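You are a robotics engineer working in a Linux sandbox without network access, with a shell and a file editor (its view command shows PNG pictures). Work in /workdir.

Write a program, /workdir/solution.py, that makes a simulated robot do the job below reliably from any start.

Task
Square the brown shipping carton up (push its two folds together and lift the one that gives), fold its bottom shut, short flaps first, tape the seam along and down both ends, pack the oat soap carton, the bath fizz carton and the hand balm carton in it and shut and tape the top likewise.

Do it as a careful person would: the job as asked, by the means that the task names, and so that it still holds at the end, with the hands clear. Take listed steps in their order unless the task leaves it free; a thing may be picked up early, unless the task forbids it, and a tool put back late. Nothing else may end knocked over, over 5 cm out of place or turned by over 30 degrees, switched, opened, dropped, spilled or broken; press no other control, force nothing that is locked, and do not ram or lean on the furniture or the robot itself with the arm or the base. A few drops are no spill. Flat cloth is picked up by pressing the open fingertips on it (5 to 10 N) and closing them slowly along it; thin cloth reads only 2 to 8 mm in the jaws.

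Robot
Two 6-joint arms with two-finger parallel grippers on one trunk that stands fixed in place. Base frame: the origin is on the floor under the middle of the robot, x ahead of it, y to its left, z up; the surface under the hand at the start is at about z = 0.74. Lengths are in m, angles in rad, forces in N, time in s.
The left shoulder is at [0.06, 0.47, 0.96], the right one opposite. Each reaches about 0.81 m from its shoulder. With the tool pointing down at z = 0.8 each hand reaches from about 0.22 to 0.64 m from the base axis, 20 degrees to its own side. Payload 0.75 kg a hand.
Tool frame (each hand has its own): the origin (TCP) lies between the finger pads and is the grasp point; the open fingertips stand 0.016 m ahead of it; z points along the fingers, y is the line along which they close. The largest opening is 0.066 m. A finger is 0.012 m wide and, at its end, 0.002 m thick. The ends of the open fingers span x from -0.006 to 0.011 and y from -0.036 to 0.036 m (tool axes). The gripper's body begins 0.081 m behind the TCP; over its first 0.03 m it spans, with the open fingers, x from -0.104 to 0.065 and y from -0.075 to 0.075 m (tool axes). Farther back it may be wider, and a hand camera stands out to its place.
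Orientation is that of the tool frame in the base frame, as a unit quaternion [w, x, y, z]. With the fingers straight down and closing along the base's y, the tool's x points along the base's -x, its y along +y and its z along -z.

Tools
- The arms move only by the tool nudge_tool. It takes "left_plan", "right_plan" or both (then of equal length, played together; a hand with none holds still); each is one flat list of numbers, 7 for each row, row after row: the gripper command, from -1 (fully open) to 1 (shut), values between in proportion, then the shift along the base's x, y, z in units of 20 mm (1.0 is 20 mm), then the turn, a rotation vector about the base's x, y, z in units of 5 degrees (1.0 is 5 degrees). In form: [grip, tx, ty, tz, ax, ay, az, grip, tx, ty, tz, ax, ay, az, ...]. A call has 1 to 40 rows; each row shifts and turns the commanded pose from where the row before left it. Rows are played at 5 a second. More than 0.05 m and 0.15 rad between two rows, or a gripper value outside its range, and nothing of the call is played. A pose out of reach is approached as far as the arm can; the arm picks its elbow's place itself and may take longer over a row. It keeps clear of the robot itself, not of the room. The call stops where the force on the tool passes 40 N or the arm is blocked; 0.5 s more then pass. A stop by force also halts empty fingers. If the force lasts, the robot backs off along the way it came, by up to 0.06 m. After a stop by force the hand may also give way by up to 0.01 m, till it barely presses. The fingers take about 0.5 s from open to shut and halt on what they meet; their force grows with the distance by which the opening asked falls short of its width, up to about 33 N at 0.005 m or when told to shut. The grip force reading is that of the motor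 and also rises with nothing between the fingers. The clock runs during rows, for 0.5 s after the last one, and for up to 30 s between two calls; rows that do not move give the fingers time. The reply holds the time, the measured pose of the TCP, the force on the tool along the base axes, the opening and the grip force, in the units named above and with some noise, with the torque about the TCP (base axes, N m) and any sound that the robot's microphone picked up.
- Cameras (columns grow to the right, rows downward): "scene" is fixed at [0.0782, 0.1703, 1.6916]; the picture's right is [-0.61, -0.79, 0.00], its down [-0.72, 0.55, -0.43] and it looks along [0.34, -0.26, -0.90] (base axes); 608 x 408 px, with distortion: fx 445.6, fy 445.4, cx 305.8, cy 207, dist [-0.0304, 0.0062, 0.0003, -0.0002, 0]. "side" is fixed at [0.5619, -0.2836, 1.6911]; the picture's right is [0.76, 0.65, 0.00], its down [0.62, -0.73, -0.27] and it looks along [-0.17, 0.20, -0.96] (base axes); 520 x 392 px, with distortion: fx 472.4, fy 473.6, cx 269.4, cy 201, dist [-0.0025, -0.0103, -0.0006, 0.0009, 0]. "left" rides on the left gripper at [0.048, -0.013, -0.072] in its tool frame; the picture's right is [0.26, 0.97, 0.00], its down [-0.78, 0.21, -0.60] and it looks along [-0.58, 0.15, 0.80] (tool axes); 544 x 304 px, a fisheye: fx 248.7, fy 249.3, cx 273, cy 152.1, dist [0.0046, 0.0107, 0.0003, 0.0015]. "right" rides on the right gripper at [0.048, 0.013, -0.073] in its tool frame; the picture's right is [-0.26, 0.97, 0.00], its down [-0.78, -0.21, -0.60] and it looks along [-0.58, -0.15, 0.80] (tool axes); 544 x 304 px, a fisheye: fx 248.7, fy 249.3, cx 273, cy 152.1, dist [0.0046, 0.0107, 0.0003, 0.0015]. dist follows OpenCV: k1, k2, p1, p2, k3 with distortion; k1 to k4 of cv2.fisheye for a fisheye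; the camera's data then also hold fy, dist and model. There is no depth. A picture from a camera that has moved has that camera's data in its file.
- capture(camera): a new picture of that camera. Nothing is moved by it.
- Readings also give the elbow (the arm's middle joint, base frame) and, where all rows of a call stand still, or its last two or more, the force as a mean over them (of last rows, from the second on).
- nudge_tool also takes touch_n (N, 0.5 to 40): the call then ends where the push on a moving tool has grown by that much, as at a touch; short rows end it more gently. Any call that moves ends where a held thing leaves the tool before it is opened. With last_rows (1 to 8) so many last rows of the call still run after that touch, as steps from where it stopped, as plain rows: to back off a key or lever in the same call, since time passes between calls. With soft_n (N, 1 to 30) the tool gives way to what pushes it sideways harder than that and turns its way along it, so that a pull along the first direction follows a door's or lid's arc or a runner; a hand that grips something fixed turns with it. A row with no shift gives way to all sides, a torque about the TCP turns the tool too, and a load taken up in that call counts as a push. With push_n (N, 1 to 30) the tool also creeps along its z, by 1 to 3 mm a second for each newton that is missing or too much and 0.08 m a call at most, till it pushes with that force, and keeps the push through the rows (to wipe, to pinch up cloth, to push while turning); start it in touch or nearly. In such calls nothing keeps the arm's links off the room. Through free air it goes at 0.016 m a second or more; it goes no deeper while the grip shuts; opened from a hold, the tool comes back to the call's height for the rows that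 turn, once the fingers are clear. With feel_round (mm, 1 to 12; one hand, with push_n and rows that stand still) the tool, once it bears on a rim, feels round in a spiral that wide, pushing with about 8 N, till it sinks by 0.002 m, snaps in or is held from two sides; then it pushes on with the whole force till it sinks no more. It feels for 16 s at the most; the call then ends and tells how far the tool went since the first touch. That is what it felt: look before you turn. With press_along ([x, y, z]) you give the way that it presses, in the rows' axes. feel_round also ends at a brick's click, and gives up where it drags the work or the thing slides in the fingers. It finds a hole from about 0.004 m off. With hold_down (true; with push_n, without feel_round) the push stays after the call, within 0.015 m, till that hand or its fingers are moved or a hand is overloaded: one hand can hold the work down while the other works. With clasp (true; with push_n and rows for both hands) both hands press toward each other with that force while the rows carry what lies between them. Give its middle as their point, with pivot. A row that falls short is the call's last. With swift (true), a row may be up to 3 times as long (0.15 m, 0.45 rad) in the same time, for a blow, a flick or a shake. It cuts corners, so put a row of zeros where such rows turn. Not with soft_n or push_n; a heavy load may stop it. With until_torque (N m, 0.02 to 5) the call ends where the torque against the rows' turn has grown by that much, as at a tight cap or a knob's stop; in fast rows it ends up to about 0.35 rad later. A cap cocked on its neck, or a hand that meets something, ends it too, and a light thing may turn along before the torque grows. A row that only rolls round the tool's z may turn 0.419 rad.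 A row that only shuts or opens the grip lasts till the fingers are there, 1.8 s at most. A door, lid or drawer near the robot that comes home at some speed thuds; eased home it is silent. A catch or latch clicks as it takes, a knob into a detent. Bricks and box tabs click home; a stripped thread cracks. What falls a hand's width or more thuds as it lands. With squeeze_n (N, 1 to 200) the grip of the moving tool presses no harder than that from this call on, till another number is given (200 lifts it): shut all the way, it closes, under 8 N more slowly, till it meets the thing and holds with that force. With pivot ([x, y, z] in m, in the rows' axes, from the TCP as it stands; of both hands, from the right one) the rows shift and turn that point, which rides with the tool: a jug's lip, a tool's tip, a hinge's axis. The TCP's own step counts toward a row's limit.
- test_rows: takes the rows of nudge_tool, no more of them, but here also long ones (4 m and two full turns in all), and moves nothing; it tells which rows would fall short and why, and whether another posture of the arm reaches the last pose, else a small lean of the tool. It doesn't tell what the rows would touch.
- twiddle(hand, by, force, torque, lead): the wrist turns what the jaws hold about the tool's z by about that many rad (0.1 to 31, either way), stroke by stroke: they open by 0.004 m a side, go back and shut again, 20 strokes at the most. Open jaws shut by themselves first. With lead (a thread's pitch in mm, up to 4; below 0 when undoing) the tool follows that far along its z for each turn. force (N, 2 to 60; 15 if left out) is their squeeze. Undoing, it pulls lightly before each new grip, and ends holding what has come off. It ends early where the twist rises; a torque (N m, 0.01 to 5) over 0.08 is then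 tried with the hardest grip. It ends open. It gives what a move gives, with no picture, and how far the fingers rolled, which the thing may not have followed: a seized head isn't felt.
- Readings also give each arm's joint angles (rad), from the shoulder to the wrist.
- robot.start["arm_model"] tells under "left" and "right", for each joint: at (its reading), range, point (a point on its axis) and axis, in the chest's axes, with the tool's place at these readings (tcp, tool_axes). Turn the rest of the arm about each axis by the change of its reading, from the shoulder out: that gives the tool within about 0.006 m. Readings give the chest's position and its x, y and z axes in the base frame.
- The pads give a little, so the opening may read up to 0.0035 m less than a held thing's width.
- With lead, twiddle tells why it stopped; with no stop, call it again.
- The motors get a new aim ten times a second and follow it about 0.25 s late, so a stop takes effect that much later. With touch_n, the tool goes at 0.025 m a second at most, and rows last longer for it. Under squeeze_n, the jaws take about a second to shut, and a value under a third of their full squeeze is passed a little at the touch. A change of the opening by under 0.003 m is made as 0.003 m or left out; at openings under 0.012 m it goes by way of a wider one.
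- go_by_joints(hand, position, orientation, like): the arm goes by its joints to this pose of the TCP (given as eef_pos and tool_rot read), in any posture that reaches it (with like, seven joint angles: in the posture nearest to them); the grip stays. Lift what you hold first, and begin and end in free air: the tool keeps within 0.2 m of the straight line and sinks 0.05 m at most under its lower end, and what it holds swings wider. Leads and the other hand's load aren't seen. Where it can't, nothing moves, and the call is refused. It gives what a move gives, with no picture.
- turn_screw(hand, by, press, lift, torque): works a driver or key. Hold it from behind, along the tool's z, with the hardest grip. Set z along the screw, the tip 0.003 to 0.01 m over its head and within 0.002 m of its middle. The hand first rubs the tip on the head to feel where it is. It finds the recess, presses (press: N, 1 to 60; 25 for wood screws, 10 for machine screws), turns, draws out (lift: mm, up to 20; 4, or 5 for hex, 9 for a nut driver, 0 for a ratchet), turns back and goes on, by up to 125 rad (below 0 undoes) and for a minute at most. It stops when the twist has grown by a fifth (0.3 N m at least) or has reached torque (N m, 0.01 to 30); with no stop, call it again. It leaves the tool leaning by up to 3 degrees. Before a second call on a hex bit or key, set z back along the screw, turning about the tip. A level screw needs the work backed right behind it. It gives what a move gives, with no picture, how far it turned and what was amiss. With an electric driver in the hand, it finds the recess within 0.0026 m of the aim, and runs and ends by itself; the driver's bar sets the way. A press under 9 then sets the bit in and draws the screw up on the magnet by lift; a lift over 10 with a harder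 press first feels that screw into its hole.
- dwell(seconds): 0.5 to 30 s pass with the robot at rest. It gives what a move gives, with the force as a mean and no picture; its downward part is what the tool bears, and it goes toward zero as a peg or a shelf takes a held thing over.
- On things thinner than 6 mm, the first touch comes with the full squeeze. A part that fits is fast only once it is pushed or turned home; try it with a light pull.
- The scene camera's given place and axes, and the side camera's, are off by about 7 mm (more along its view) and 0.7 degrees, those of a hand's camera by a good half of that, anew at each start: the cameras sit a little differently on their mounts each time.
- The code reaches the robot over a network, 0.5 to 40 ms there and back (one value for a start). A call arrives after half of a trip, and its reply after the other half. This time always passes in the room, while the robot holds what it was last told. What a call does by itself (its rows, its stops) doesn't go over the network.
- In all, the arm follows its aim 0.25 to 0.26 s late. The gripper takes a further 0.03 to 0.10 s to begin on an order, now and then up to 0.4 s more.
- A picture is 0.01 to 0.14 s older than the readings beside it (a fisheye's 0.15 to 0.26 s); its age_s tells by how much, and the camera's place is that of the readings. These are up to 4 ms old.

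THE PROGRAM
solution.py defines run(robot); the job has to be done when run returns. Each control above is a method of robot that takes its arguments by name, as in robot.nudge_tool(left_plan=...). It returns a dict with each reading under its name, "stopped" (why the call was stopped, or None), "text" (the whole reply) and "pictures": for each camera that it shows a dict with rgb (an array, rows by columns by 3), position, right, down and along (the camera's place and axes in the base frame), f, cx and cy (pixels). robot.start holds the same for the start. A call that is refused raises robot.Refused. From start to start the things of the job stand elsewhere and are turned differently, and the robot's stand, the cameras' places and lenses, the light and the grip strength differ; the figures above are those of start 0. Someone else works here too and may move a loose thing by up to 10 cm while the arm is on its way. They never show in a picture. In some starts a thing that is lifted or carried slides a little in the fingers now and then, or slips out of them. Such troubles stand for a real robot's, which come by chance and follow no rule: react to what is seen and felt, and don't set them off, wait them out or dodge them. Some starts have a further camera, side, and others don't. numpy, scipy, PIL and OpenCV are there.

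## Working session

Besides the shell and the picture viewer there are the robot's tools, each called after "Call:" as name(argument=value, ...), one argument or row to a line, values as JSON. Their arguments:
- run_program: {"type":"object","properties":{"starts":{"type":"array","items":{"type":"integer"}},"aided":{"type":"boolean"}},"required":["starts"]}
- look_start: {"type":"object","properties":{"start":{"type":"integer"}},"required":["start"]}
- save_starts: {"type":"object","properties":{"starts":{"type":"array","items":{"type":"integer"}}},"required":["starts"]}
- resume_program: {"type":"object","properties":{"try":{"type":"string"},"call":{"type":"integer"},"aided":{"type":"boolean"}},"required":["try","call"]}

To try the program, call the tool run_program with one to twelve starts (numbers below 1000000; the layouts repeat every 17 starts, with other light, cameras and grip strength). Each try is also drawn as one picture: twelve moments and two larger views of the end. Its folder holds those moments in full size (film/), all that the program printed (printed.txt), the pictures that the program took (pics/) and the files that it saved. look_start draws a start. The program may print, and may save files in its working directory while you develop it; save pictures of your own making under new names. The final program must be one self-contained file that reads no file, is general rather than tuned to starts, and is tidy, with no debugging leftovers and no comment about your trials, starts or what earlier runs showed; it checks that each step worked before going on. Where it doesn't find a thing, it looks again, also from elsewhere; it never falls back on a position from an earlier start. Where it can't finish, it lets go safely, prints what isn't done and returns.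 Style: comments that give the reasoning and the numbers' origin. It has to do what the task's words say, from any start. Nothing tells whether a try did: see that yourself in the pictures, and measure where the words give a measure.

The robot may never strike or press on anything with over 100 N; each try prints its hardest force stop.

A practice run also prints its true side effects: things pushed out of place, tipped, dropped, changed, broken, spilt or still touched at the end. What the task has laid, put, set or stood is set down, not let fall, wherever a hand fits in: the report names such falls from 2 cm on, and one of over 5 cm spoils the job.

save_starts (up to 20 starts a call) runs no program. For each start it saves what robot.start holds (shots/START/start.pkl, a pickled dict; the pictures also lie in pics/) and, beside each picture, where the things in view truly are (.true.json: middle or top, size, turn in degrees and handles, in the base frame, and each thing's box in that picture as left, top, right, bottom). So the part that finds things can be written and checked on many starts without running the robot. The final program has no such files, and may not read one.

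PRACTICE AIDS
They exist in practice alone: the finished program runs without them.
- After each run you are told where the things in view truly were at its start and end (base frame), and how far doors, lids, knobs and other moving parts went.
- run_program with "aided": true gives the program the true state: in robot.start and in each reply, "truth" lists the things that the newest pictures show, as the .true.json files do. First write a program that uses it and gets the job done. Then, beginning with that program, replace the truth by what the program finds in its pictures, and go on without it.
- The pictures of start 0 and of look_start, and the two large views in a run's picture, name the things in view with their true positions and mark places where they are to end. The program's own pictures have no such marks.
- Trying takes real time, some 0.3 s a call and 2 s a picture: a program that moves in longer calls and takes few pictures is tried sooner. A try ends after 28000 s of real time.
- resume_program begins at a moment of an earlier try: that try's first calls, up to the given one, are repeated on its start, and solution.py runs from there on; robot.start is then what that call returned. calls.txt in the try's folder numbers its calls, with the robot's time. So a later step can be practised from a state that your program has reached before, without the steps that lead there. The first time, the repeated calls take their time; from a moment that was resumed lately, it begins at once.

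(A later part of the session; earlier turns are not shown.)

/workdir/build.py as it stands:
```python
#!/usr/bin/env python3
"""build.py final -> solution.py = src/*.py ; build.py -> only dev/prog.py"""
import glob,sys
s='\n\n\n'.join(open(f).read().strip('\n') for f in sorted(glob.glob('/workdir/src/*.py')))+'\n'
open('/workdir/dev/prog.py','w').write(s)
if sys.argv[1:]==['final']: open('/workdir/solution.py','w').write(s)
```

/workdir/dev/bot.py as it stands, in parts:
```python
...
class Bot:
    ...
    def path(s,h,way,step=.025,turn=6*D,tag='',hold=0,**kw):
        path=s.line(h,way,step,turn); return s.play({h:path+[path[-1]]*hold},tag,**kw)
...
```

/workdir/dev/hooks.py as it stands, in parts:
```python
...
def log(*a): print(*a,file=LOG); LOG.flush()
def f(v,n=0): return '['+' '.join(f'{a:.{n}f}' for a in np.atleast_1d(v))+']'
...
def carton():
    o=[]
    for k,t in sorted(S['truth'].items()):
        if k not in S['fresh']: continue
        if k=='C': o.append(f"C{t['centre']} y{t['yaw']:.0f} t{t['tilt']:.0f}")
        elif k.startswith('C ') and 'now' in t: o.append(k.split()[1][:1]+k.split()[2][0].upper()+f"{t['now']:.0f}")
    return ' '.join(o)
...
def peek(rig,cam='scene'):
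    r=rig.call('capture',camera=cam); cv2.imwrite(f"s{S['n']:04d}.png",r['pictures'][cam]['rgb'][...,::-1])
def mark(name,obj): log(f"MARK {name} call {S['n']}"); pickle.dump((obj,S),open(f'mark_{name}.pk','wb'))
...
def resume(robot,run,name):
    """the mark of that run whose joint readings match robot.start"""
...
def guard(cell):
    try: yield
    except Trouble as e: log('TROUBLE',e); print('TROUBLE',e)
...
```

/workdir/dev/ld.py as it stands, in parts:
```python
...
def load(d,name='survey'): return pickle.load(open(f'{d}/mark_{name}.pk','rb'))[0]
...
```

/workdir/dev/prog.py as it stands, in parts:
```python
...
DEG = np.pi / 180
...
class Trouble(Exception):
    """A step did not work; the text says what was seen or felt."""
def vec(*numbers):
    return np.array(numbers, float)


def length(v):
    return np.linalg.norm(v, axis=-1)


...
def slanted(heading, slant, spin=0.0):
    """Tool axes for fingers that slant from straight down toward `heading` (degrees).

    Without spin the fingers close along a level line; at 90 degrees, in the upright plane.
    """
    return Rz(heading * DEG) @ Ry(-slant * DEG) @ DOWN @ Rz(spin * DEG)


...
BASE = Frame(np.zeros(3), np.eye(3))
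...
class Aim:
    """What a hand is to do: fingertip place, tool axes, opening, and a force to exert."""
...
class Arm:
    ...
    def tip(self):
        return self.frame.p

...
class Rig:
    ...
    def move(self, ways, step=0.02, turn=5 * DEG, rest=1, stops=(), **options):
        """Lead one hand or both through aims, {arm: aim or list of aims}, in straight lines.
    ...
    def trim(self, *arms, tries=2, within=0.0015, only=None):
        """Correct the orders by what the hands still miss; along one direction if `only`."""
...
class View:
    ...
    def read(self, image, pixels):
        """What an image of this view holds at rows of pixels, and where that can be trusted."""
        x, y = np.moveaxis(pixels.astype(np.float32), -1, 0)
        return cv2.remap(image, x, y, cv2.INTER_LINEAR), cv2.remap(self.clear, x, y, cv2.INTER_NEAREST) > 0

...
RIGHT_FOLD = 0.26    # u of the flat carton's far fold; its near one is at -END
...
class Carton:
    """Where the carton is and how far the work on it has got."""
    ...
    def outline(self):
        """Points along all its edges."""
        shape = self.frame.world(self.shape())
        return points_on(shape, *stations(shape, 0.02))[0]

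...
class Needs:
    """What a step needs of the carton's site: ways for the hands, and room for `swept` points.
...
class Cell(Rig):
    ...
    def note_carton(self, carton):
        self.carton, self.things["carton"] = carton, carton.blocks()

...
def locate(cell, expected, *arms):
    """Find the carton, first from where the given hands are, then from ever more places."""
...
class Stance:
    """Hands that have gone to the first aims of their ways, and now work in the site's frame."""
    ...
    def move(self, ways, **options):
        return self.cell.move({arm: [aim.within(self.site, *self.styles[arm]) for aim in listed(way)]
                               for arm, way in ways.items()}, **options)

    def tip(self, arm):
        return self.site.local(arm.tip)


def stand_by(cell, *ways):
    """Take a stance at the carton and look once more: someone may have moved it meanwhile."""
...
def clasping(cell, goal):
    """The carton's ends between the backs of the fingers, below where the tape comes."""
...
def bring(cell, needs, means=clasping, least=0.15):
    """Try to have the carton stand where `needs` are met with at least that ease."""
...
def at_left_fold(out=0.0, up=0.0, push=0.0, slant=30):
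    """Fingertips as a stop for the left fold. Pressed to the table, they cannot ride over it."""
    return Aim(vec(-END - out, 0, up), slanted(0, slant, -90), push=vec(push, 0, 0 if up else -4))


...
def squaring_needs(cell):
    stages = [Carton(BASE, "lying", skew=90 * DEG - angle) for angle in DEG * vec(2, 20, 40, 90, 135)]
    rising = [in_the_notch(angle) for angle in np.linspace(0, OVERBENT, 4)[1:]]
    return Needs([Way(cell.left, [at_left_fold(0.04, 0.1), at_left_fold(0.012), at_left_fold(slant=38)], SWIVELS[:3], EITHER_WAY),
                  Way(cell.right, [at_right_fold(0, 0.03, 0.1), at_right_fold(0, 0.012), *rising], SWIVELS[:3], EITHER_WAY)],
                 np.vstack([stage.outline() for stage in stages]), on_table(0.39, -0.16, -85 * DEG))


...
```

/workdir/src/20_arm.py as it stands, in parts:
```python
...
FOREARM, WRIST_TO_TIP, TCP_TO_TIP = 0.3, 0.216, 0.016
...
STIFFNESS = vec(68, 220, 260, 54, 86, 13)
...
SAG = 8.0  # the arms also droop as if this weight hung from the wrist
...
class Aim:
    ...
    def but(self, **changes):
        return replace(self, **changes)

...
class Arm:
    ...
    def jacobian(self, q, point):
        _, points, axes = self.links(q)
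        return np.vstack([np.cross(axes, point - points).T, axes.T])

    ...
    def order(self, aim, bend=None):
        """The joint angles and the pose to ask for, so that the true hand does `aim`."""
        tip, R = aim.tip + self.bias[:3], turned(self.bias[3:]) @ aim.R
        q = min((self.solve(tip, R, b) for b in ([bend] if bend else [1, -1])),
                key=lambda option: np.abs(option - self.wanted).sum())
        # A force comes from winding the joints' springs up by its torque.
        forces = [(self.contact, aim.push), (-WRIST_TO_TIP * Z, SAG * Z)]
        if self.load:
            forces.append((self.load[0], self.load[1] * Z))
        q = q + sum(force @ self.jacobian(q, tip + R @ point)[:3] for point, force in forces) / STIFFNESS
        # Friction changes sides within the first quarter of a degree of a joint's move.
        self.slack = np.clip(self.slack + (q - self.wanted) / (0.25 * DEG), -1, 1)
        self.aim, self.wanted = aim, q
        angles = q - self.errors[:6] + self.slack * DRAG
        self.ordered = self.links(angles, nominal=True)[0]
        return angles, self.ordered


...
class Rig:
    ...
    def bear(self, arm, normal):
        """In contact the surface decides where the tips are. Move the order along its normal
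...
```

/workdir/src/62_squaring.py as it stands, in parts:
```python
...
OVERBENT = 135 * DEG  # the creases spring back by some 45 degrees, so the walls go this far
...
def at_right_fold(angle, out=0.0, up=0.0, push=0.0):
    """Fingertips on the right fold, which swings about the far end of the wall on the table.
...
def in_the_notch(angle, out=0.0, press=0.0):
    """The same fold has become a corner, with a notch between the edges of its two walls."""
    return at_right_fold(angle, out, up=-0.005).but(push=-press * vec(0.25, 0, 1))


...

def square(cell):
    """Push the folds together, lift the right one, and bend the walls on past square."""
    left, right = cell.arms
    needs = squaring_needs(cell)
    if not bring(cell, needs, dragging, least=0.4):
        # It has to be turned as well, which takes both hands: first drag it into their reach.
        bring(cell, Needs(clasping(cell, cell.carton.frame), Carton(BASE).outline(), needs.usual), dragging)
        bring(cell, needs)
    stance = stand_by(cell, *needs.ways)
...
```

```bash
cd /workdir && cat > solution.py <<'EOF'
import sys; sys.path.insert(0,'/workdir/dev')
from hooks import *
def run(robot):
    cell=resume(robot,'044','stock')
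    cell.note_carton(Carton(cell.carton.frame))
    left,right=cell.arms
    with guard(cell):
        needs=squaring_needs(cell); bring(cell,needs,dragging,least=.4)
        st=stand_by(cell,*needs.ways); mark('by',cell)
        R=lambda sl,out,z,push=0,down=0: Aim(vec(RIGHT_FOLD+out,0,z),slanted(180,sl,90),push=vec(-push,0,-down))
        U=lambda: log('   uvz',f(st.tip(left)*1e3,1),f(st.tip(right)*1e3,1))
        st.move({left: at_left_fold(0.012, 0.02), right: R(22,.015,.025)})
        st.move({left: at_left_fold(0.006, 0.003), right: R(22,.015,.004)}, step=0.006, rest=2)
        st.move({left: at_left_fold(0.004), right: R(22,.015,0,0,3)}, step=0.003, rest=2); U()
        st.move({right: R(22,.015,0,0,6)}, step=0.003, rest=2); U()
        for sl,z in (5,.005),(12,.005),(17,.005),(12,.008):
            st.move({left: at_left_fold(0.003), right:R(sl,.012,z)},step=.005,rest=2); cell.trim(right,within=.001); U()
            st.move({left: at_left_fold(0.001,push=4), right:R(sl,0,z,4)},step=.003,rest=2); U()
            st.move({left: at_left_fold(0.001,push=14), right:R(sl,0,z,14)},step=.003,rest=2); U()
            st.move({left: at_left_fold(0.001,push=14), right:R(sl,-.002,z+.022,14)},step=.004,rest=2); U(); log('TEST',sl,z); peek(cell)
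            st.move({left: at_left_fold(0.001,push=14), right:R(sl,0,z,14)},step=.004)
            st.move({left: at_left_fold(0.001), right:R(sl,0.004,z)},step=.004)
EOF
```

```text
(no output)
```

Call:
resume_program(
  try="044_start13",
  call=68,
  aided=true,
)

```text
start 13: the program ran to its end; ended at 153 s after 58 calls; force stops 0; side effects: carton back is still touched; picture: runs/050_start13/film.png
truly, at the start (base frame, m): oat soap carton middle [0.352, 0.143, 0.764], turned -63.0 degrees; brown shipping carton inside top [0.427, -0.095, 0.818], turned -104.0 degrees; bath fizz carton middle [0.432, 0.166, 0.768], turned -63.0 degrees; hand balm carton middle [0.501, 0.207, 0.765], turned -63.0 degrees; brown shipping carton back bottom flap middle [0.347, -0.229, 0.751], turned to 0.0 degrees (shut 90.0, open 0.0); brown shipping carton front bottom flap middle [0.384, -0.084, 0.742], turned to 0.0 degrees (shut 90.0, open 0.0); brown shipping carton back wall middle [0.433, -0.251, 0.751], turned to 178.0 degrees (shut 90.0, open 0.0); brown shipping carton left bottom flap middle [0.397, -0.051, 0.748], turned to 0.0 degrees (shut 90.0, open 0.0); brown shipping carton left wall middle [0.479, -0.072, 0.748], turned to 2.0 degrees (shut 90.0, open 0.0); green work board middle [0.427, 0.17, 0.744], turned -63.0 degrees; brown shipping carton back top flap middle [0.519, -0.273, 0.751], turned to 0.0 degrees (shut 90.0, open 0.0); brown shipping carton front top flap middle [0.556, -0.128, 0.742], turned to 0.0 degrees (shut 90.0, open 0.0); brown shipping carton left top flap middle [0.561, -0.093, 0.748], turned to 0.0 degrees (shut 90.0, open 0.0)
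truly, at the end (base frame, m): brown shipping carton middle [0.391, -0.203, 0.746], turned -88.0 degrees; oat soap carton middle [0.352, 0.143, 0.764], turned -63.0 degrees; brown shipping carton inside top [0.347, -0.207, 0.822], turned -88.0 degrees; bath fizz carton middle [0.432, 0.166, 0.768], turned -63.0 degrees; hand balm carton middle [0.501, 0.207, 0.765], turned -63.0 degrees; brown shipping carton back wall middle [0.396, -0.353, 0.749], turned to 178.0 degrees (shut 90.0, open 0.0); brown shipping carton back bottom flap middle [0.308, -0.356, 0.749], turned to 0.0 degrees (shut 90.0, open 0.0); brown shipping carton left top flap middle [0.475, -0.165, 0.753], turned to 0.0 degrees (shut 90.0, open 0.0); brown shipping carton left wall middle [0.39, -0.168, 0.753], turned to 2.0 degrees (shut 90.0, open 0.0); brown shipping carton back top flap middle [0.485, -0.35, 0.749], turned to 0.0 degrees (shut 90.0, open 0.0); brown shipping carton front top flap middle [0.48, -0.2, 0.746], turned to 0.3 degrees (shut 90.0, open 0.0); red tape gun middle [0.453, -0.524, 0.769], turned -6.0 degrees; brown shipping carton left bottom flap middle [0.305, -0.171, 0.753], turned to 0.0 degrees (shut 90.0, open 0.0); brown shipping carton front bottom flap middle [0.302, -0.206, 0.746], turned to 0.1 degrees (shut 90.0, open 0.0); green work board middle [0.427, 0.17, 0.744], turned -63.0 degrees; carton leaflet middle [0.725, -0.082, 0.873], turned -92.0 degrees
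truly, parts that move: brown shipping carton back bottom flap turns from 90 (shut) to 0 (open) degrees: 0 at the start, 0 to 0 on the way, 0 at the end; brown shipping carton front bottom flap turns from 90 (shut) to 0 (open) degrees: 0 at the start, 0 to 0.1 on the way, 0.1 at the end; brown shipping carton back wall turns from 90 (shut) to 0 (open) degrees: 178 at the start, 178 to 178 on the way, 178 at the end; brown shipping carton left bottom flap turns from 90 (shut) to 0 (open) degrees: 0 at the start, 0 to 0 on the way, 0 at the end; brown shipping carton left wall turns from 90 (shut) to 0 (open) degrees: 2 at the start, 2 to 2 on the way, 2 at the end; brown shipping carton back top flap turns from 90 (shut) to 0 (open) degrees: 0 at the start, 0 to 0 on the way, 0 at the end; brown shipping carton front top flap turns from 90 (shut) to 0 (open) degrees: 0 at the start, 0 to 0.3 on the way, 0.3 at the end; brown shipping carton left top flap turns from 90 (shut) to 0 (open) degrees: 0 at the start, 0 to 0 on the way, 0 at the end
```

```bash
cd /workdir; ./st | sed -n '/MARK by/,$p' | grep -E 'uvz|TEST| ca |TROUB'
```

```text
   uvz [-120.4 0.7 1.9] [275.9 -6.2 -1.7]
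   uvz [-120.3 0.8 1.9] [276.0 -6.2 -1.9]
   uvz [-120.2 0.7 2.0] [270.6 1.1 6.6]
   uvz [-117.4 2.6 2.0] [256.6 0.8 4.6]
   uvz [-116.2 4.2 2.1] [257.0 2.6 4.9]
   uvz [-116.0 4.1 2.1] [256.1 0.8 27.4]
TEST 5 0.005
#97 ca peek:40 t110   C[0.429, -0.143, 0.75] y-104 t3 bB0 bT0 bW178 fB0 fT0 lB0 lT0 lW2 rB0 rW2
   uvz [-115.7 3.0 1.9] [271.3 1.3 6.4]
   uvz [-115.4 2.9 1.9] [257.2 0.6 5.5]
   uvz [-115.3 2.8 2.0] [257.0 0.8 5.7]
   uvz [-113.9 2.1 2.0] [257.5 0.8 26.5]
TEST 12 0.005
#106 ca peek:40 t123   C[0.428, -0.144, 0.749] y-104 t3 bB0 bT0 bW178 fB0 fT0 lB0 lT0 lW2 rB0 rW2
   uvz [-113.5 2.1 2.0] [272.7 0.6 6.3]
   uvz [-113.6 2.1 2.0] [258.7 2.0 7.7]
   uvz [-113.8 2.3 2.0] [258.3 1.3 8.2]
   uvz [-58.2 -43.2 4.9] [237.0 -5.0 31.0]
TEST 17 0.005
#115 ca peek:40 t136   C[0.388, -0.198, 0.742] y-87 t0 bB0 bT0 bW178 fB0 fT0 lB0 lT0 lW2 rB0 rW2
   uvz [-93.5 -15.1 2.0] [272.8 -0.4 7.6]
   uvz [-94.6 -14.7 2.2] [257.8 -3.2 7.5]
   uvz [-57.1 -43.5 5.2] [243.2 -6.3 9.7]
   uvz [-56.9 -43.2 5.6] [240.3 -6.8 30.2]
TEST 12 0.008
#124 ca peek:40 t149   C[0.391, -0.195, 0.742] y-88 t0 bB0 bT0 bW178 fB0 fT0 lB0 lT0 lW2 rB0 rW2
```

```bash
cd /workdir && grep MARK runs/050_start13/log.txt; cat > solution.py <<'EOF'
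import sys; sys.path.insert(0,'/workdir/dev')
from hooks import *
def run(robot):
    cell=resume(robot,'050','by')
    left,right=cell.arms
    with guard(cell):
        needs=squaring_needs(cell)
        st=Stance(cell,cell.carton.frame,*needs.ways)
        z0=-.0025
        R=lambda sl,out,z,push=0,down=0: Aim(vec(RIGHT_FOLD+out,0,z+z0),slanted(180,sl,90),push=vec(-push,0,-down))
        U=lambda: log('   uvz',f(st.tip(left)*1e3,1),f((st.tip(right)-z0*Z)*1e3,1),f(left.force),f(right.force))
        st.move({left: at_left_fold(0.012, 0.02), right: R(22,.015,.025)})
        st.move({left: at_left_fold(0.003, 0.003), right: R(22,.015,.006)}, step=0.006, rest=2)
        for sl,z,F in (22,.004,25),(22,.006,25),(22,.0075,15),(22,.0075,25),(22,.009,15),(22,.009,22):
            st.move({left: at_left_fold(0.003), right:R(sl,.008,z)},step=.005,rest=2); cell.trim(right,within=.0005,tries=4,only=Z); U()
            st.move({left: at_left_fold(0.001,push=4), right:R(sl,0,z,4)},step=.003,rest=2); U()
            st.move({left: at_left_fold(0.001,push=F), right:R(sl,0,z,F)},step=.003,rest=2); U()
            st.move({left: at_left_fold(0.001,push=F), right:R(sl,-.002,z+.022,F)},step=.004,rest=2); U(); log('TEST',sl,z,F); peek(cell)
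            st.move({left: at_left_fold(0.001,push=4), right:R(sl,0,z+.015,4)},step=.004)
            st.move({left: at_left_fold(0.001), right:R(sl,0.004,z)},step=.004)
EOF
```

```text
MARK by call 86
```

Call:
resume_program(
  try="050_start13",
  call=86,
  aided=true,
)

```text
start 13: the program ran to its end; ended at 108 s after 11 calls; force stops 0; side effects: carton is still touched; carton right is still touched; picture: runs/051_start13/film.png
truly, at the start (base frame, m): oat soap carton middle [0.352, 0.143, 0.764], turned -63.0 degrees; brown shipping carton inside top [0.427, -0.095, 0.818], turned -104.0 degrees; bath fizz carton middle [0.432, 0.166, 0.768], turned -63.0 degrees; hand balm carton middle [0.501, 0.207, 0.765], turned -63.0 degrees; brown shipping carton back bottom flap middle [0.347, -0.229, 0.751], turned to 0.0 degrees (shut 90.0, open 0.0); brown shipping carton front bottom flap middle [0.384, -0.084, 0.742], turned to 0.0 degrees (shut 90.0, open 0.0); brown shipping carton back wall middle [0.433, -0.251, 0.751], turned to 178.0 degrees (shut 90.0, open 0.0); brown shipping carton left bottom flap middle [0.397, -0.051, 0.748], turned to 0.0 degrees (shut 90.0, open 0.0); brown shipping carton left wall middle [0.479, -0.072, 0.748], turned to 2.0 degrees (shut 90.0, open 0.0); green work board middle [0.427, 0.17, 0.744], turned -63.0 degrees; brown shipping carton back top flap middle [0.519, -0.273, 0.751], turned to 0.0 degrees (shut 90.0, open 0.0); brown shipping carton front top flap middle [0.556, -0.128, 0.742], turned to 0.0 degrees (shut 90.0, open 0.0); brown shipping carton left top flap middle [0.561, -0.093, 0.748], turned to 0.0 degrees (shut 90.0, open 0.0)
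truly, at the end (base frame, m): oat soap carton middle [0.352, 0.143, 0.764], turned -63.0 degrees; brown shipping carton inside top [0.386, -0.133, 0.819], turned -104.0 degrees; bath fizz carton middle [0.432, 0.166, 0.768], turned -63.0 degrees; hand balm carton middle [0.501, 0.207, 0.765], turned -63.0 degrees; brown shipping carton right wall middle [0.385, -0.323, 0.744], turned to 2.0 degrees (shut 90.0, open 0.0); brown shipping carton left wall middle [0.438, -0.109, 0.748], turned to 2.0 degrees (shut 90.0, open 0.0); brown shipping carton right bottom flap middle [0.302, -0.302, 0.744], turned to -0.0 degrees (shut 90.0, open 0.0); brown shipping carton back wall middle [0.393, -0.289, 0.751], turned to 178.0 degrees (shut 90.0, open 0.0); brown shipping carton left bottom flap middle [0.356, -0.089, 0.748], turned to 0.0 degrees (shut 90.0, open 0.0); brown shipping carton left top flap middle [0.521, -0.13, 0.748], turned to 0.0 degrees (shut 90.0, open 0.0); brown shipping carton back bottom flap middle [0.307, -0.267, 0.751], turned to 0.0 degrees (shut 90.0, open 0.0); brown shipping carton back top flap middle [0.48, -0.31, 0.751], turned to 0.0 degrees (shut 90.0, open 0.0); brown shipping carton front bottom flap middle [0.343, -0.122, 0.742], turned to 0.0 degrees (shut 90.0, open 0.0); brown shipping carton front top flap middle [0.516, -0.165, 0.742], turned to 0.1 degrees (shut 90.0, open 0.0); red tape gun middle [0.453, -0.524, 0.769], turned -6.0 degrees; green work board middle [0.427, 0.17, 0.744], turned -63.0 degrees
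truly, parts that move: brown shipping carton back bottom flap turns from 90 (shut) to 0 (open) degrees: 0 at the start, 0 to 0 on the way, 0 at the end; brown shipping carton front bottom flap turns from 90 (shut) to 0 (open) degrees: 0 at the start, 0 to 0 on the way, 0 at the end; brown shipping carton back wall turns from 90 (shut) to 0 (open) degrees: 178 at the start, 178 to 178 on the way, 178 at the end; brown shipping carton left bottom flap turns from 90 (shut) to 0 (open) degrees: 0 at the start, 0 to 0 on the way, 0 at the end; brown shipping carton left wall turns from 90 (shut) to 0 (open) degrees: 2 at the start, 2 to 2 on the way, 2 at the end; brown shipping carton back top flap turns from 90 (shut) to 0 (open) degrees: 0 at the start, 0 to 0 on the way, 0 at the end; brown shipping carton front top flap turns from 90 (shut) to 0 (open) degrees: 0 at the start, 0 to 0.1 on the way, 0.1 at the end; brown shipping carton left top flap turns from 90 (shut) to 0 (open) degrees: 0 at the start, 0 to 0 on the way, 0 at the end
TROUBLE stopped in row 7 (left hand): the arm was blocked; the commanded pose is now the measured one
```

```bash
cd /workdir; ./st | grep -E 'uvz|TEST| ca |TROUB'
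```

```text
   uvz [-117.4 0.9 1.9] [268.4 -0.8 3.7] [-6 8 11] [-1 0 1]
   uvz [-116.8 1.3 2.0] [256.2 -3.0 3.4] [-4 10 9] [-1 -0 2]
TROUBLE stopped in row 7 (left hand): the arm was blocked; the commanded pose is now the measured one
```

```bash
cd /workdir && sed -i 's/for sl,z,F in .*/for sl,z,F in (22,.004,18),(22,.006,18),(22,.0075,12),(22,.0075,18),(22,.009,10),(22,.009,15),(22,.0105,10):/' solution.py
```

```text
(no output)
```

Call:
resume_program(
  try="050_start13",
  call=86,
  aided=true,
)

```text
start 13: the program ran to its end; ended at 108 s after 11 calls; force stops 0; side effects: carton is still touched; carton right is still touched; picture: runs/052_start13/film.png
truly, at the start (base frame, m): oat soap carton middle [0.352, 0.143, 0.764], turned -63.0 degrees; brown shipping carton inside top [0.427, -0.095, 0.818], turned -104.0 degrees; bath fizz carton middle [0.432, 0.166, 0.768], turned -63.0 degrees; hand balm carton middle [0.501, 0.207, 0.765], turned -63.0 degrees; brown shipping carton back bottom flap middle [0.347, -0.229, 0.751], turned to 0.0 degrees (shut 90.0, open 0.0); brown shipping carton front bottom flap middle [0.384, -0.084, 0.742], turned to 0.0 degrees (shut 90.0, open 0.0); brown shipping carton back wall middle [0.433, -0.251, 0.751], turned to 178.0 degrees (shut 90.0, open 0.0); brown shipping carton left bottom flap middle [0.397, -0.051, 0.748], turned to 0.0 degrees (shut 90.0, open 0.0); brown shipping carton left wall middle [0.479, -0.072, 0.748], turned to 2.0 degrees (shut 90.0, open 0.0); green work board middle [0.427, 0.17, 0.744], turned -63.0 degrees; brown shipping carton back top flap middle [0.519, -0.273, 0.751], turned to 0.0 degrees (shut 90.0, open 0.0); brown shipping carton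 front top flap middle [0.556, -0.128, 0.742], turned to 0.0 degrees (shut 90.0, open 0.0); brown shipping carton left top flap middle [0.561, -0.093, 0.748], turned to 0.0 degrees (shut 90.0, open 0.0)
truly, at the end (base frame, m): brown shipping carton middle [0.43, -0.144, 0.742], turned -104.0 degrees; oat soap carton middle [0.352, 0.143, 0.764], turned -63.0 degrees; brown shipping carton inside top [0.387, -0.133, 0.819], turned -104.0 degrees; bath fizz carton middle [0.432, 0.166, 0.768], turned -63.0 degrees; hand balm carton middle [0.501, 0.207, 0.765], turned -63.0 degrees; brown shipping carton right wall middle [0.385, -0.324, 0.744], turned to 2.0 degrees (shut 90.0, open 0.0); brown shipping carton left wall middle [0.439, -0.11, 0.748], turned to 2.0 degrees (shut 90.0, open 0.0); brown shipping carton back wall middle [0.393, -0.289, 0.751], turned to 178.0 degrees (shut 90.0, open 0.0); brown shipping carton right bottom flap middle [0.303, -0.303, 0.744], turned to -0.0 degrees (shut 90.0, open 0.0); brown shipping carton left bottom flap middle [0.356, -0.089, 0.748], turned to 0.0 degrees (shut 90.0, open 0.0); brown shipping carton left top flap middle [0.521, -0.131, 0.748], turned to 0.0 degrees (shut 90.0, open 0.0); brown shipping carton back bottom flap middle [0.307, -0.268, 0.751], turned to 0.0 degrees (shut 90.0, open 0.0); brown shipping carton back top flap middle [0.48, -0.311, 0.751], turned to 0.0 degrees (shut 90.0, open 0.0); brown shipping carton front bottom flap middle [0.344, -0.122, 0.742], turned to 0.0 degrees (shut 90.0, open 0.0); brown shipping carton front top flap middle [0.516, -0.166, 0.742], turned to 0.1 degrees (shut 90.0, open 0.0); red tape gun middle [0.453, -0.524, 0.769], turned -6.0 degrees
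truly, parts that move: brown shipping carton back bottom flap turns from 90 (shut) to 0 (open) degrees: 0 at the start, 0 to 0 on the way, 0 at the end; brown shipping carton front bottom flap turns from 90 (shut) to 0 (open) degrees: 0 at the start, 0 to 0 on the way, 0 at the end; brown shipping carton back wall turns from 90 (shut) to 0 (open) degrees: 178 at the start, 178 to 178 on the way, 178 at the end; brown shipping carton left bottom flap turns from 90 (shut) to 0 (open) degrees: 0 at the start, 0 to 0 on the way, 0 at the end; brown shipping carton left wall turns from 90 (shut) to 0 (open) degrees: 2 at the start, 2 to 2 on the way, 2 at the end; brown shipping carton back top flap turns from 90 (shut) to 0 (open) degrees: 0 at the start, 0 to 0 on the way, 0 at the end; brown shipping carton front top flap turns from 90 (shut) to 0 (open) degrees: 0 at the start, 0 to 0.1 on the way, 0.1 at the end; brown shipping carton left top flap turns from 90 (shut) to 0 (open) degrees: 0 at the start, 0 to 0 on the way, 0 at the end
TROUBLE stopped in row 7 (left hand): the arm was blocked (hand on something outside); the commanded pose is now the measured one
```

```bash
cd /workdir; ./st | grep -E 'uvz|TEST| ca |TROUB'
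```

```text
   uvz [-117.7 0.1 1.9] [267.9 -1.0 3.5] [-5 9 14] [-1 0 1]
   uvz [-116.9 0.4 2.0] [256.2 -2.0 3.3] [-5 12 9] [-2 -2 1]
TROUBLE stopped in row 7 (left hand): the arm was blocked (hand on something outside); the commanded pose is now the measured one
```

```bash
cd /workdir && sed -i 's/at_left_fold(0.001,push=F)/at_left_fold(0.001,push=min(F,14))/g' solution.py
```

```text
(no output)
```

Call:
resume_program(
  try="050_start13",
  call=86,
  aided=true,
)

```text
start 13: the program ran to its end; ended at 184 s after 68 calls; force stops 0; side effects: carton is still touched; picture: runs/053_start13/film.png
truly, at the start (base frame, m): oat soap carton middle [0.352, 0.143, 0.764], turned -63.0 degrees; brown shipping carton inside top [0.427, -0.095, 0.818], turned -104.0 degrees; bath fizz carton middle [0.432, 0.166, 0.768], turned -63.0 degrees; hand balm carton middle [0.501, 0.207, 0.765], turned -63.0 degrees; brown shipping carton back bottom flap middle [0.347, -0.229, 0.751], turned to 0.0 degrees (shut 90.0, open 0.0); brown shipping carton front bottom flap middle [0.384, -0.084, 0.742], turned to 0.0 degrees (shut 90.0, open 0.0); brown shipping carton back wall middle [0.433, -0.251, 0.751], turned to 178.0 degrees (shut 90.0, open 0.0); brown shipping carton left bottom flap middle [0.397, -0.051, 0.748], turned to 0.0 degrees (shut 90.0, open 0.0); brown shipping carton left wall middle [0.479, -0.072, 0.748], turned to 2.0 degrees (shut 90.0, open 0.0); green work board middle [0.427, 0.17, 0.744], turned -63.0 degrees; brown shipping carton back top flap middle [0.519, -0.273, 0.751], turned to 0.0 degrees (shut 90.0, open 0.0); brown shipping carton front top flap middle [0.556, -0.128, 0.742], turned to 0.0 degrees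 (shut 90.0, open 0.0); brown shipping carton left top flap middle [0.561, -0.093, 0.748], turned to 0.0 degrees (shut 90.0, open 0.0)
truly, at the end (base frame, m): brown shipping carton middle [0.432, -0.145, 0.742], turned -102.0 degrees; oat soap carton middle [0.352, 0.143, 0.764], turned -63.0 degrees; brown shipping carton inside top [0.388, -0.136, 0.818], turned -102.0 degrees; bath fizz carton middle [0.432, 0.166, 0.768], turned -63.0 degrees; hand balm carton middle [0.501, 0.207, 0.765], turned -63.0 degrees; brown shipping carton left wall middle [0.439, -0.11, 0.748], turned to 2.0 degrees (shut 90.0, open 0.0); brown shipping carton right wall middle [0.394, -0.326, 0.744], turned to 2.0 degrees (shut 90.0, open 0.0); brown shipping carton right bottom flap middle [0.311, -0.309, 0.744], turned to -0.0 degrees (shut 90.0, open 0.0); brown shipping carton left bottom flap middle [0.356, -0.093, 0.748], turned to 0.0 degrees (shut 90.0, open 0.0); brown shipping carton left top flap middle [0.522, -0.128, 0.748], turned to 0.0 degrees (shut 90.0, open 0.0); brown shipping carton back wall middle [0.401, -0.292, 0.751], turned to 178.0 degrees (shut 90.0, open 0.0); brown shipping carton back bottom flap middle [0.315, -0.273, 0.751], turned to 0.2 degrees (shut 90.0, open 0.0); brown shipping carton front bottom flap middle [0.345, -0.127, 0.742], turned to 0.1 degrees (shut 90.0, open 0.0); brown shipping carton front top flap middle [0.519, -0.163, 0.742], turned to 0.0 degrees (shut 90.0, open 0.0); brown shipping carton back top flap middle [0.488, -0.31, 0.751], turned to 0.2 degrees (shut 90.0, open 0.0); red tape gun middle [0.453, -0.524, 0.769], turned -6.0 degrees
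truly, parts that move: brown shipping carton back bottom flap turns from 90 (shut) to 0 (open) degrees: 0 at the start, 0 to 0.2 on the way, 0.2 at the end; brown shipping carton front bottom flap turns from 90 (shut) to 0 (open) degrees: 0 at the start, 0 to 0.1 on the way, 0.1 at the end; brown shipping carton back wall turns from 90 (shut) to 0 (open) degrees: 178 at the start, 169 to 178 on the way, 178 at the end; brown shipping carton left bottom flap turns from 90 (shut) to 0 (open) degrees: 0 at the start, 0 to 0 on the way, 0 at the end; brown shipping carton left wall turns from 90 (shut) to 0 (open) degrees: 2 at the start, 2 to 11 on the way, 2 at the end; brown shipping carton back top flap turns from 90 (shut) to 0 (open) degrees: 0 at the start, 0 to 0.2 on the way, 0.2 at the end; brown shipping carton front top flap turns from 90 (shut) to 0 (open) degrees: 0 at the start, 0 to 0 on the way, 0 at the end; brown shipping carton left top flap turns from 90 (shut) to 0 (open) degrees: 0 at the start, 0 to 0 on the way, 0 at the end
```

```bash
cd /workdir; ./st | grep -E 'uvz|TEST| ca |TROUB'
```

```text
   uvz [-117.3 0.8 1.9] [269.0 -3.1 4.3] [-5 7 10] [-1 -0 -2]
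   uvz [-115.8 2.4 2.2] [257.1 -2.4 7.5] [-1 7 7] [-2 -4 0]
   uvz [-115.7 3.2 2.3] [256.3 -1.1 8.2] [1 21 4] [-5 -19 0]
   uvz [-115.7 3.7 2.3] [254.4 -2.5 28.0] [2 19 3] [-5 -17 -1]
TEST 22 0.004 18
#97 ca peek:40 t108   C[0.429, -0.143, 0.742] y-104 t0 bB0 bT0 bW170 fB0 fT0 lB0 lT0 lW10 rB-0 rW10
   uvz [-115.6 2.5 2.0] [268.7 -1.4 6.1] [3 -4 6] [0 0 -2]
   uvz [-114.5 0.7 2.2] [258.0 -2.3 7.6] [-2 7 3] [-2 -3 1]
   uvz [-114.8 2.2 2.1] [257.4 -3.0 9.4] [6 16 6] [-4 -19 0]
   uvz [-114.8 2.5 2.2] [256.1 -0.4 30.5] [6 17 4] [-3 -18 -0]
TEST 22 0.006 18
#104 ca peek:40 t118   C[0.429, -0.144, 0.749] y-104 t4 bB0 bT0 bW178 fB0 fT0 lB0 lT0 lW2 rB-0 rW2
   uvz [-115.1 1.7 2.3] [268.0 -4.0 7.2] [3 -4 6] [0 0 -3]
   uvz [-113.1 -0.1 2.2] [259.1 -4.5 8.7] [-3 8 6] [-2 -4 -0]
   uvz [-113.1 0.2 2.2] [259.0 -2.6 9.8] [2 14 2] [-3 -12 0]
   uvz [-112.8 0.1 2.2] [256.5 -0.8 32.9] [2 12 0] [-2 -11 -2]
TEST 22 0.0075 12
#111 ca peek:40 t128   C[0.428, -0.146, 0.742] y-103 t0 bB0 bT0 bW169 fB0 fT0 lB0 lT0 lW11 rB-0 rW11
   uvz [-112.9 -0.3 2.2] [268.0 -1.4 7.0] [2 -3 5] [1 0 1]
   uvz [-112.9 -0.2 2.2] [259.5 -3.6 6.6] [-2 9 5] [-4 -7 2]
   uvz [-114.3 1.2 2.0] [258.2 -4.0 7.8] [4 17 3] [-6 -18 0]
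   uvz [-114.5 1.4 2.0] [256.4 -1.3 30.3] [4 18 3] [-5 -19 -1]
TEST 22 0.0075 18
#119 ca peek:40 t139   C[0.43, -0.144, 0.749] y-103 t4 bB0 bT0 bW178 fB0 fT0 lB0 lT0 lW2 rB-0 rW2
   uvz [-114.7 1.2 2.1] [268.7 -3.1 6.5] [1 -3 6] [-0 0 1]
   uvz [-114.1 1.1 2.0] [258.5 -3.1 6.9] [-2 9 5] [-4 -4 1]
   uvz [-114.2 1.6 2.0] [258.2 -1.5 7.8] [3 11 3] [-4 -12 2]
   uvz [-114.2 1.6 2.0] [257.1 -1.1 29.0] [3 11 3] [-3 -12 -2]
TEST 22 0.009 10
#130 ca peek:40 t153   C[0.43, -0.145, 0.748] y-103 t3 bB0 bT0 bW178 fB0 fT0 lB0 lT0 lW2 rB-0 rW2
   uvz [-114.6 1.0 2.0] [267.8 -1.9 10.0] [1 -3 4] [0 -0 1]
   uvz [-114.3 1.2 2.0] [258.3 -3.1 10.0] [-1 7 5] [-3 -4 1]
   uvz [-114.4 2.1 2.0] [257.5 -2.4 10.6] [1 17 3] [-6 -17 1]
   uvz [-114.5 2.0 2.0] [255.6 -1.4 30.9] [2 18 2] [-5 -15 -0]
TEST 22 0.009 15
#141 ca peek:40 t167   C[0.431, -0.145, 0.742] y-102 t0 bB0 bT0 bW170 fB0 fT0 lB0 lT0 lW10 rB-0 rW10
   uvz [-115.0 1.1 2.2] [269.0 -3.1 9.4] [2 -3 5] [1 -0 -1]
   uvz [-114.9 1.4 2.2] [257.6 -4.3 10.6] [-3 11 8] [-2 -4 0]
   uvz [-115.0 2.5 2.1] [257.4 -3.0 10.9] [-0 15 1] [-3 -12 0]
   uvz [-114.6 2.5 2.0] [256.8 -1.6 33.7] [-1 14 1] [-2 -10 -1]
TEST 22 0.0105 10
#152 ca peek:40 t181   C[0.432, -0.145, 0.749] y-102 t4 bB0 bT0 bW178 fB0 fT0 lB0 lT0 lW2 rB-0 rW2
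```

```bash
cd /workdir
python3 - <<'EOF'
import re
p='/workdir/src/20_arm.py'; s=open(p).read()
old=s[s.index("        # A force comes from winding"):s.index("        # Friction changes sides")]
new='''        # A force comes from winding the joints' springs up by its torque. The robot takes a
        # lag of 0.13 rad for a blocked arm.
        forces = [(self.contact, aim.push), (-WRIST_TO_TIP * Z, SAG * Z)]
        if self.load:
            forces.append((self.load[0], self.load[1] * Z))
        torque = sum(force @ self.jacobian(q, tip + R @ point)[:3] for point, force in forces)
        q = q + np.clip(torque / STIFFNESS, -0.105, 0.105)
'''
s=s.replace(old,new); open(p,'w').write(s)
p='/workdir/src/62_squaring.py'; s=open(p).read()
s=s[:s.index("def square(cell):")]+'''def prise_open(cell, stance):
    """Push the folds together and lift the right one, until the layers part."""
    left, right = cell.arms

    def squeeze(angle, force, up):
        stance.move({left: at_left_fold(push=force), right: at_right_fold(angle * DEG, up=up, push=force)}, step=0.005, rest=2)
        if max(length(arm.tip - arm.aim.tip) for arm in cell.arms) > 0.02:
            raise Trouble("a fingertip slipped off its fold")
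        return length(right.tip - left.tip)

    # The layer's edge is 3.5 mm thick, which is too fine for the pictures: feel for the table.
    stance.move({left: at_left_fold(0.012, 0.02), right: at_right_fold(0, 0.015, 0.02)})
    stance.move({left: [at_left_fold(0.007, 0.003), at_left_fold(0.006)],
                 right: [at_right_fold(0, 0.015, -0.005), at_right_fold(0, 0.015, -0.009).but(push=-5 * Z)]}, step=0.005, rest=2)
    level = stance.tip(right)[2] - 0.0007
    for height, force in (0, 19), (0.001, 22), (-0.001, 22), (0, 26), (0.0015, 26), (-0.0015, 26):
        stance.move({left: at_left_fold(0.003), right: at_right_fold(0, 0.005, level + height)}, step=0.005, rest=2)
        cell.trim(right, within=0.0005, tries=4, only=Z)
        stance.move({right: at_right_fold(0, -0.006, level + height)}, step=0.004, rest=0)
        squeeze(0, 8, level + height)
        span = squeeze(0, force, level + height)
        # The folds come 5 mm closer by 20 degrees, unless the carton only tilts as a whole.
        if squeeze(20, 0.7 * force, level + height) < span - 0.0027:
            return
        squeeze(0, 8, level + height)
    raise Trouble("the fold did not give")


def square(cell):
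    """Open the carton into a tube, and bend its walls on past square."""
    left, right = cell.arms
    needs = squaring_needs(cell)
    if not bring(cell, needs, dragging, least=0.4):
        # It has to be turned as well, which takes both hands: first drag it into their reach.
        bring(cell, Needs(clasping(cell, cell.carton.frame), Carton(BASE).outline(), needs.usual), dragging)
        bring(cell, needs)
    stance = stand_by(cell, *needs.ways)
    prise_open(cell, stance)
    # The left hand leans back as its wall comes up. Then it has to leave, and the right one
    # pins the carton to the table.
    stance.move({left: [at_left_fold(push=5, slant=slant) for slant in (30, 33, 36, 38, 38, 38)],
                 right: [*(at_right_fold(angle * DEG, push=5) for angle in (30, 45, 60)),
                         at_right_fold(72 * DEG, up=-0.003, push=4), in_the_notch(85 * DEG).but(push=-4 * X),
                         in_the_notch(85 * DEG, press=14)]}, step=0.005, rest=2)
    if length(right.tip - right.aim.tip) > 0.02:
        raise Trouble("the walls did not come up")
    cell.bear(right, Z)
    stance.move({left: [at_left_fold(0.005, 0.003, slant=38), at_left_fold(0.03, 0.03, slant=38), at_left_fold(0.09, 0.25)]}, rest=0)
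    stance.move({right: [in_the_notch(angle, press=press) for angle, press in zip(np.linspace(85 * DEG, OVERBENT, 9),
                                                                                  np.linspace(14, 8, 9))]}, step=0.007, rest=4)
    stance.move({right: [in_the_notch(angle, out) for angle, out in zip(np.linspace(OVERBENT, 70 * DEG, 7),
                                                                        np.geomspace(0.001, 0.06, 7))]}, step=0.01)
    cell.note_carton(Carton(stance.site, "lying"))
    locate(cell, cell.carton)
'''
open(p,'w').write(s)
EOF
./build.py; cat > solution.py <<'EOF'
import sys; sys.path.insert(0,'/workdir/dev')
from hooks import *
def run(robot):
    cell=resume(robot,'044','stock')
    cell.note_carton(Carton(cell.carton.frame))
    with guard(cell):
        square(cell); mark('square',cell)
EOF
```

```text
(no output)
```

Call:
resume_program(
  try="044_start13",
  call=68,
  aided=true,
)

```text
start 13: the program ran to its end; ended at 169 s after 61 calls; force stops 0; side effects: none; picture: runs/054_start13/film.png
truly, at the start (base frame, m): oat soap carton middle [0.352, 0.143, 0.764], turned -63.0 degrees; brown shipping carton inside top [0.427, -0.095, 0.818], turned -104.0 degrees; bath fizz carton middle [0.432, 0.166, 0.768], turned -63.0 degrees; hand balm carton middle [0.501, 0.207, 0.765], turned -63.0 degrees; brown shipping carton back bottom flap middle [0.347, -0.229, 0.751], turned to 0.0 degrees (shut 90.0, open 0.0); brown shipping carton front bottom flap middle [0.384, -0.084, 0.742], turned to 0.0 degrees (shut 90.0, open 0.0); brown shipping carton back wall middle [0.433, -0.251, 0.751], turned to 178.0 degrees (shut 90.0, open 0.0); brown shipping carton left bottom flap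 middle [0.397, -0.051, 0.748], turned to 0.0 degrees (shut 90.0, open 0.0); brown shipping carton left wall middle [0.479, -0.072, 0.748], turned to 2.0 degrees (shut 90.0, open 0.0); green work board middle [0.427, 0.17, 0.744], turned -63.0 degrees; brown shipping carton back top flap middle [0.519, -0.273, 0.751], turned to 0.0 degrees (shut 90.0, open 0.0); brown shipping carton front top flap middle [0.556, -0.128, 0.742], turned to 0.0 degrees (shut 90.0, open 0.0); brown shipping carton left top flap middle [0.561, -0.093, 0.748], turned to 0.0 degrees (shut 90.0, open 0.0)
truly, at the end (base frame, m): brown shipping carton middle [0.427, -0.145, 0.742], turned -104.0 degrees; oat soap carton middle [0.352, 0.143, 0.764], turned -63.0 degrees; brown shipping carton inside top [0.384, -0.135, 0.818], turned -104.0 degrees; bath fizz carton middle [0.432, 0.166, 0.768], turned -63.0 degrees; hand balm carton middle [0.501, 0.207, 0.765], turned -63.0 degrees; brown shipping carton back wall middle [0.423, -0.163, 0.894], turned to 96.8 degrees (shut 90.0, open 0.0); brown shipping carton right wall middle [0.398, -0.263, 0.818], turned to 83.2 degrees (shut 90.0, open 0.0); brown shipping carton back top flap middle [0.509, -0.184, 0.894], turned to 0.0 degrees (shut 90.0, open 0.0); brown shipping carton left wall middle [0.452, -0.045, 0.818], turned to 83.2 degrees (shut 90.0, open 0.0); brown shipping carton right top flap middle [0.48, -0.283, 0.818], turned to -0.0 degrees (shut 90.0, open 0.0); brown shipping carton left top flap middle [0.534, -0.066, 0.818], turned to 0.0 degrees (shut 90.0, open 0.0); brown shipping carton back bottom flap middle [0.336, -0.141, 0.894], turned to 0.0 degrees (shut 90.0, open 0.0); brown shipping carton left bottom flap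 middle [0.369, -0.025, 0.818], turned to 0.0 degrees (shut 90.0, open 0.0); brown shipping carton right bottom flap middle [0.315, -0.242, 0.818], turned to -0.0 degrees (shut 90.0, open 0.0); brown shipping carton front top flap middle [0.513, -0.167, 0.742], turned to 0.0 degrees (shut 90.0, open 0.0); brown shipping carton front bottom flap middle [0.341, -0.124, 0.742], turned to 0.4 degrees (shut 90.0, open 0.0)
truly, parts that move: brown shipping carton back bottom flap turns from 90 (shut) to 0 (open) degrees: 0 at the start, 0 to 0 on the way, 0 at the end; brown shipping carton front bottom flap turns from 90 (shut) to 0 (open) degrees: 0 at the start, 0 to 0.4 on the way, 0.4 at the end; brown shipping carton back wall turns from 90 (shut) to 0 (open) degrees: 178 at the start, 45 to 178 on the way, 96.8 at the end; brown shipping carton left bottom flap turns from 90 (shut) to 0 (open) degrees: 0 at the start, 0 to 0 on the way, 0 at the end; brown shipping carton left wall turns from 90 (shut) to 0 (open) degrees: 2 at the start, 2 to 135 on the way, 83.2 at the end; brown shipping carton back top flap turns from 90 (shut) to 0 (open) degrees: 0 at the start, 0 to 0 on the way, 0 at the end; brown shipping carton front top flap turns from 90 (shut) to 0 (open) degrees: 0 at the start, 0 to 0 on the way, 0 at the end; brown shipping carton left top flap turns from 90 (shut) to 0 (open) degrees: 0 at the start, 0 to 0 on the way, 0 at the end
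TROUBLE cannot find the carton lying
```

```bash
cd /workdir; ./st | tail -n +18
```

```text
#86 ca init:36 t96   C[0.427, -0.146, 0.742] y-104 t0 bB0 bT0 bW178 fB0 fT0 lB0 lT0 lW2
#88 ca init:36 t98   C[0.427, -0.146, 0.742] y-104 t0 bB0 bT0 bW178 fB0 lB0 lT0 lW2 rB-0 rW2
   find flat n2 (0.03,) found 0.70 at [424 -153] -104.4 off [3 -1] 0.4 truth [8 -1] -0.4 0.1s
#89 nu prise_open:1333 t100 l[0.454 -0.032 0.760] e[-1 -1 0][-0 -0 -0] F[-3 4 2] w0 | r[0.352 -0.419 0.769] e[-4 0 0][-0 0 0] F[1 -0 1] w0 
#90 nu prise_open:1334 t102 l[0.455 -0.036 0.742] e[1 1 2][0 -0 -0] F[-8 10 10] w0 | r[0.350 -0.418 0.738] e[-5 1 -2][-0 1 0] F[-2 -2 10] w0 
#91 nu prise_open:1338 t104 l[0.455 -0.036 0.742] e[2 4 2][0 0 -0] F[-9 13 13] w0 | r[0.356 -0.409 0.746] e[-2 0 -0][0 0 0] F[0 -0 -2] w0 
#92 nu prise_open:1340 t105 r[0.358 -0.399 0.746] e[-2 -0 -0][-0 0 -0] F[-1 0 -1] w0 
#93 nu squeeze:1327 t106 l[0.456 -0.042 0.742] e[4 1 2][-0 0 0] F[-1 13 7] w0 | r[0.359 -0.400 0.747] e[-0 4 1][0 -0 0] F[-2 -7 1] w0 
#94 nu squeeze:1327 t108 l[0.458 -0.043 0.742] e[6 -0 2][-1 -0 1] F[6 16 3] w0 | r[0.358 -0.400 0.748] e[-1 5 2][1 0 1] F[-6 -19 0] w0 
#95 nu squeeze:1327 t111 l[0.458 -0.043 0.742] e[5 -0 2][-1 -0 1] F[8 8 5] w0 | r[0.361 -0.390 0.799] e[-1 6 1][0 0 1] F[-0 -11 0] w0 
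#96 nu square:1362 t118 l[0.456 -0.043 0.742] e[4 -0 2][-0 -1 1] F[7 -3 2] w0 | r[0.389 -0.278 0.892] e[-2 4 0][0 0 0] F[-3 -2 2] w0 
#97 nu square:1362 t121 l[0.456 -0.043 0.742] e[4 -0 2][-1 -1 1] F[7 -3 1] w0 | r[0.393 -0.271 0.891] e[-0 1 -2][-0 0 0] F[1 -3 18] w0 
#98 nu bear:438 t122 r[0.393 -0.270 0.891] e[-0 2 -2][-0 0 0] F[-2 -4 20] w0 
#99 nu square:1369 t126 l[0.476 0.044 0.984] e[1 -0 -6][0 0 -0] F[1 -0 -2] w0 
#100 nu square:1370 t132 r[0.421 -0.155 0.850] e[-1 2 -0][0 0 0] F[-6 -6 16] w0 
#101 nu square:1372 t138 r[0.378 -0.329 0.937] e[0 -0 -4][-0 -0 0] F[2 0 -2] w0 
#102 nu look:1119 t139 l[0.477 0.046 0.989] e[3 1 -1][0 -0 0] F[3 -3 0] w66 
#103 go look:1119 t141 l[0.459 -0.135 1.135] e[-2 -1 -1][0 -1 -0] F[2 -2 1] w66 
#104 go look:1119 t143 l[0.472 -0.135 1.121] e[-2 -1 -1][0 -0 -0] F[0 -0 0] w66 
#105 go look:1119 t144 l[0.297 -0.082 0.958] e[-3 -1 1][0 -0 -0] F[0 -0 1] w66 
#107 ca init:36 t146   C[0.427, -0.145, 0.742] y-104 t0 bB0 bT0 bW97 fB0 fT0 lB0 lT0 lW83 rB-0 rW83
#108 nu look:1119 t147 r[0.377 -0.330 0.938] e[-1 -1 -4][-0 0 -0] F[0 1 -1] w66 
#109 go look:1119 t148 r[0.348 -0.278 0.953] e[-0 -0 -1][-0 -0 -0] F[0 -0 -2] w66 
#111 ca init:36 t149   C[0.427, -0.145, 0.742] y-104 t0 bB0 bT0 bW97 fB0 fT0 lB0 lT0 lW83 rB-0 rT-0 rW83
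   find lying n2 (0.12,) found 0.35 at [422 -167] -103.9 off [14 2] 0.5 truth [23 0] 0.1 0.2s
#112 go look:1119 t151 l[0.381 -0.031 0.966] e[3 2 -5][1 -0 0] F[3 -4 0] w66 
#114 ca init:36 t152   C[0.427, -0.145, 0.742] y-104 t0 bB0 bT0 bW97 fB0 fT0 lB0 lT0 lW83 rB-0 rT-0 rW83
#115 go look:1119 t155 r[0.439 -0.230 1.002] e[-0 0 0][-0 -0 0] F[-2 -1 -2] w66 
#117 ca init:36 t156   C[0.427, -0.145, 0.742] y-104 t0 bB0 bT0 bW97 fB0 fT0 lB0 lT0 lW83 rB-0 rT-0 rW83
   find lying n4 (0.12,) found 0.32 at [421 -167] -104.1 off [14 1] 0.3 truth [23 0] -0.1 0.4s
#118 go look:1119 t158 l[0.352 -0.107 1.000] e[-1 0 1][0 -0 -0] F[-4 4 -1] w66 
#120 ca init:36 t160   bB0 bT0 bW97 fB0 fT0 lB0 lT0 lW83 rB-0 rT-0 rW83
#121 go look:1119 t161 r[0.460 -0.297 0.954] e[0 -2 -0][-1 -0 0] F[0 1 1] w66 
#123 ca init:36 t162   C[0.427, -0.145, 0.742] y-104 t0 bB0 bT0 bW97 fB0 fT0 lB0 lT0 lW83 rB-0 rT-0 rW83
   find lying n6 (0.2,) found 0.33 at [421 -168] -104.1 off [15 1] 0.3 truth [24 -0] -0.1 0.5s
#124 go look:1119 t164 l[0.468 -0.042 0.975] e[4 3 -6][1 -0 -0] F[4 -4 -1] w66 
#126 ca init:36 t165   C[0.427, -0.145, 0.742] y-104 t0 bB0 bT0 bW97 fB0 fT0 lB0 lT0 lW83 rB-0 rT-0 rW83
#127 go look:1119 t167 r[0.411 -0.288 0.965] e[-0 -1 -1][-0 0 -0] F[-1 1 1] w66 
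#129 ca init:36 t168   bB0 bT0 bW97 fB0 fT0 lB0 lT0 lW83 rB-0 rT-0 rW83
TROUBLE cannot find the carton lying
```

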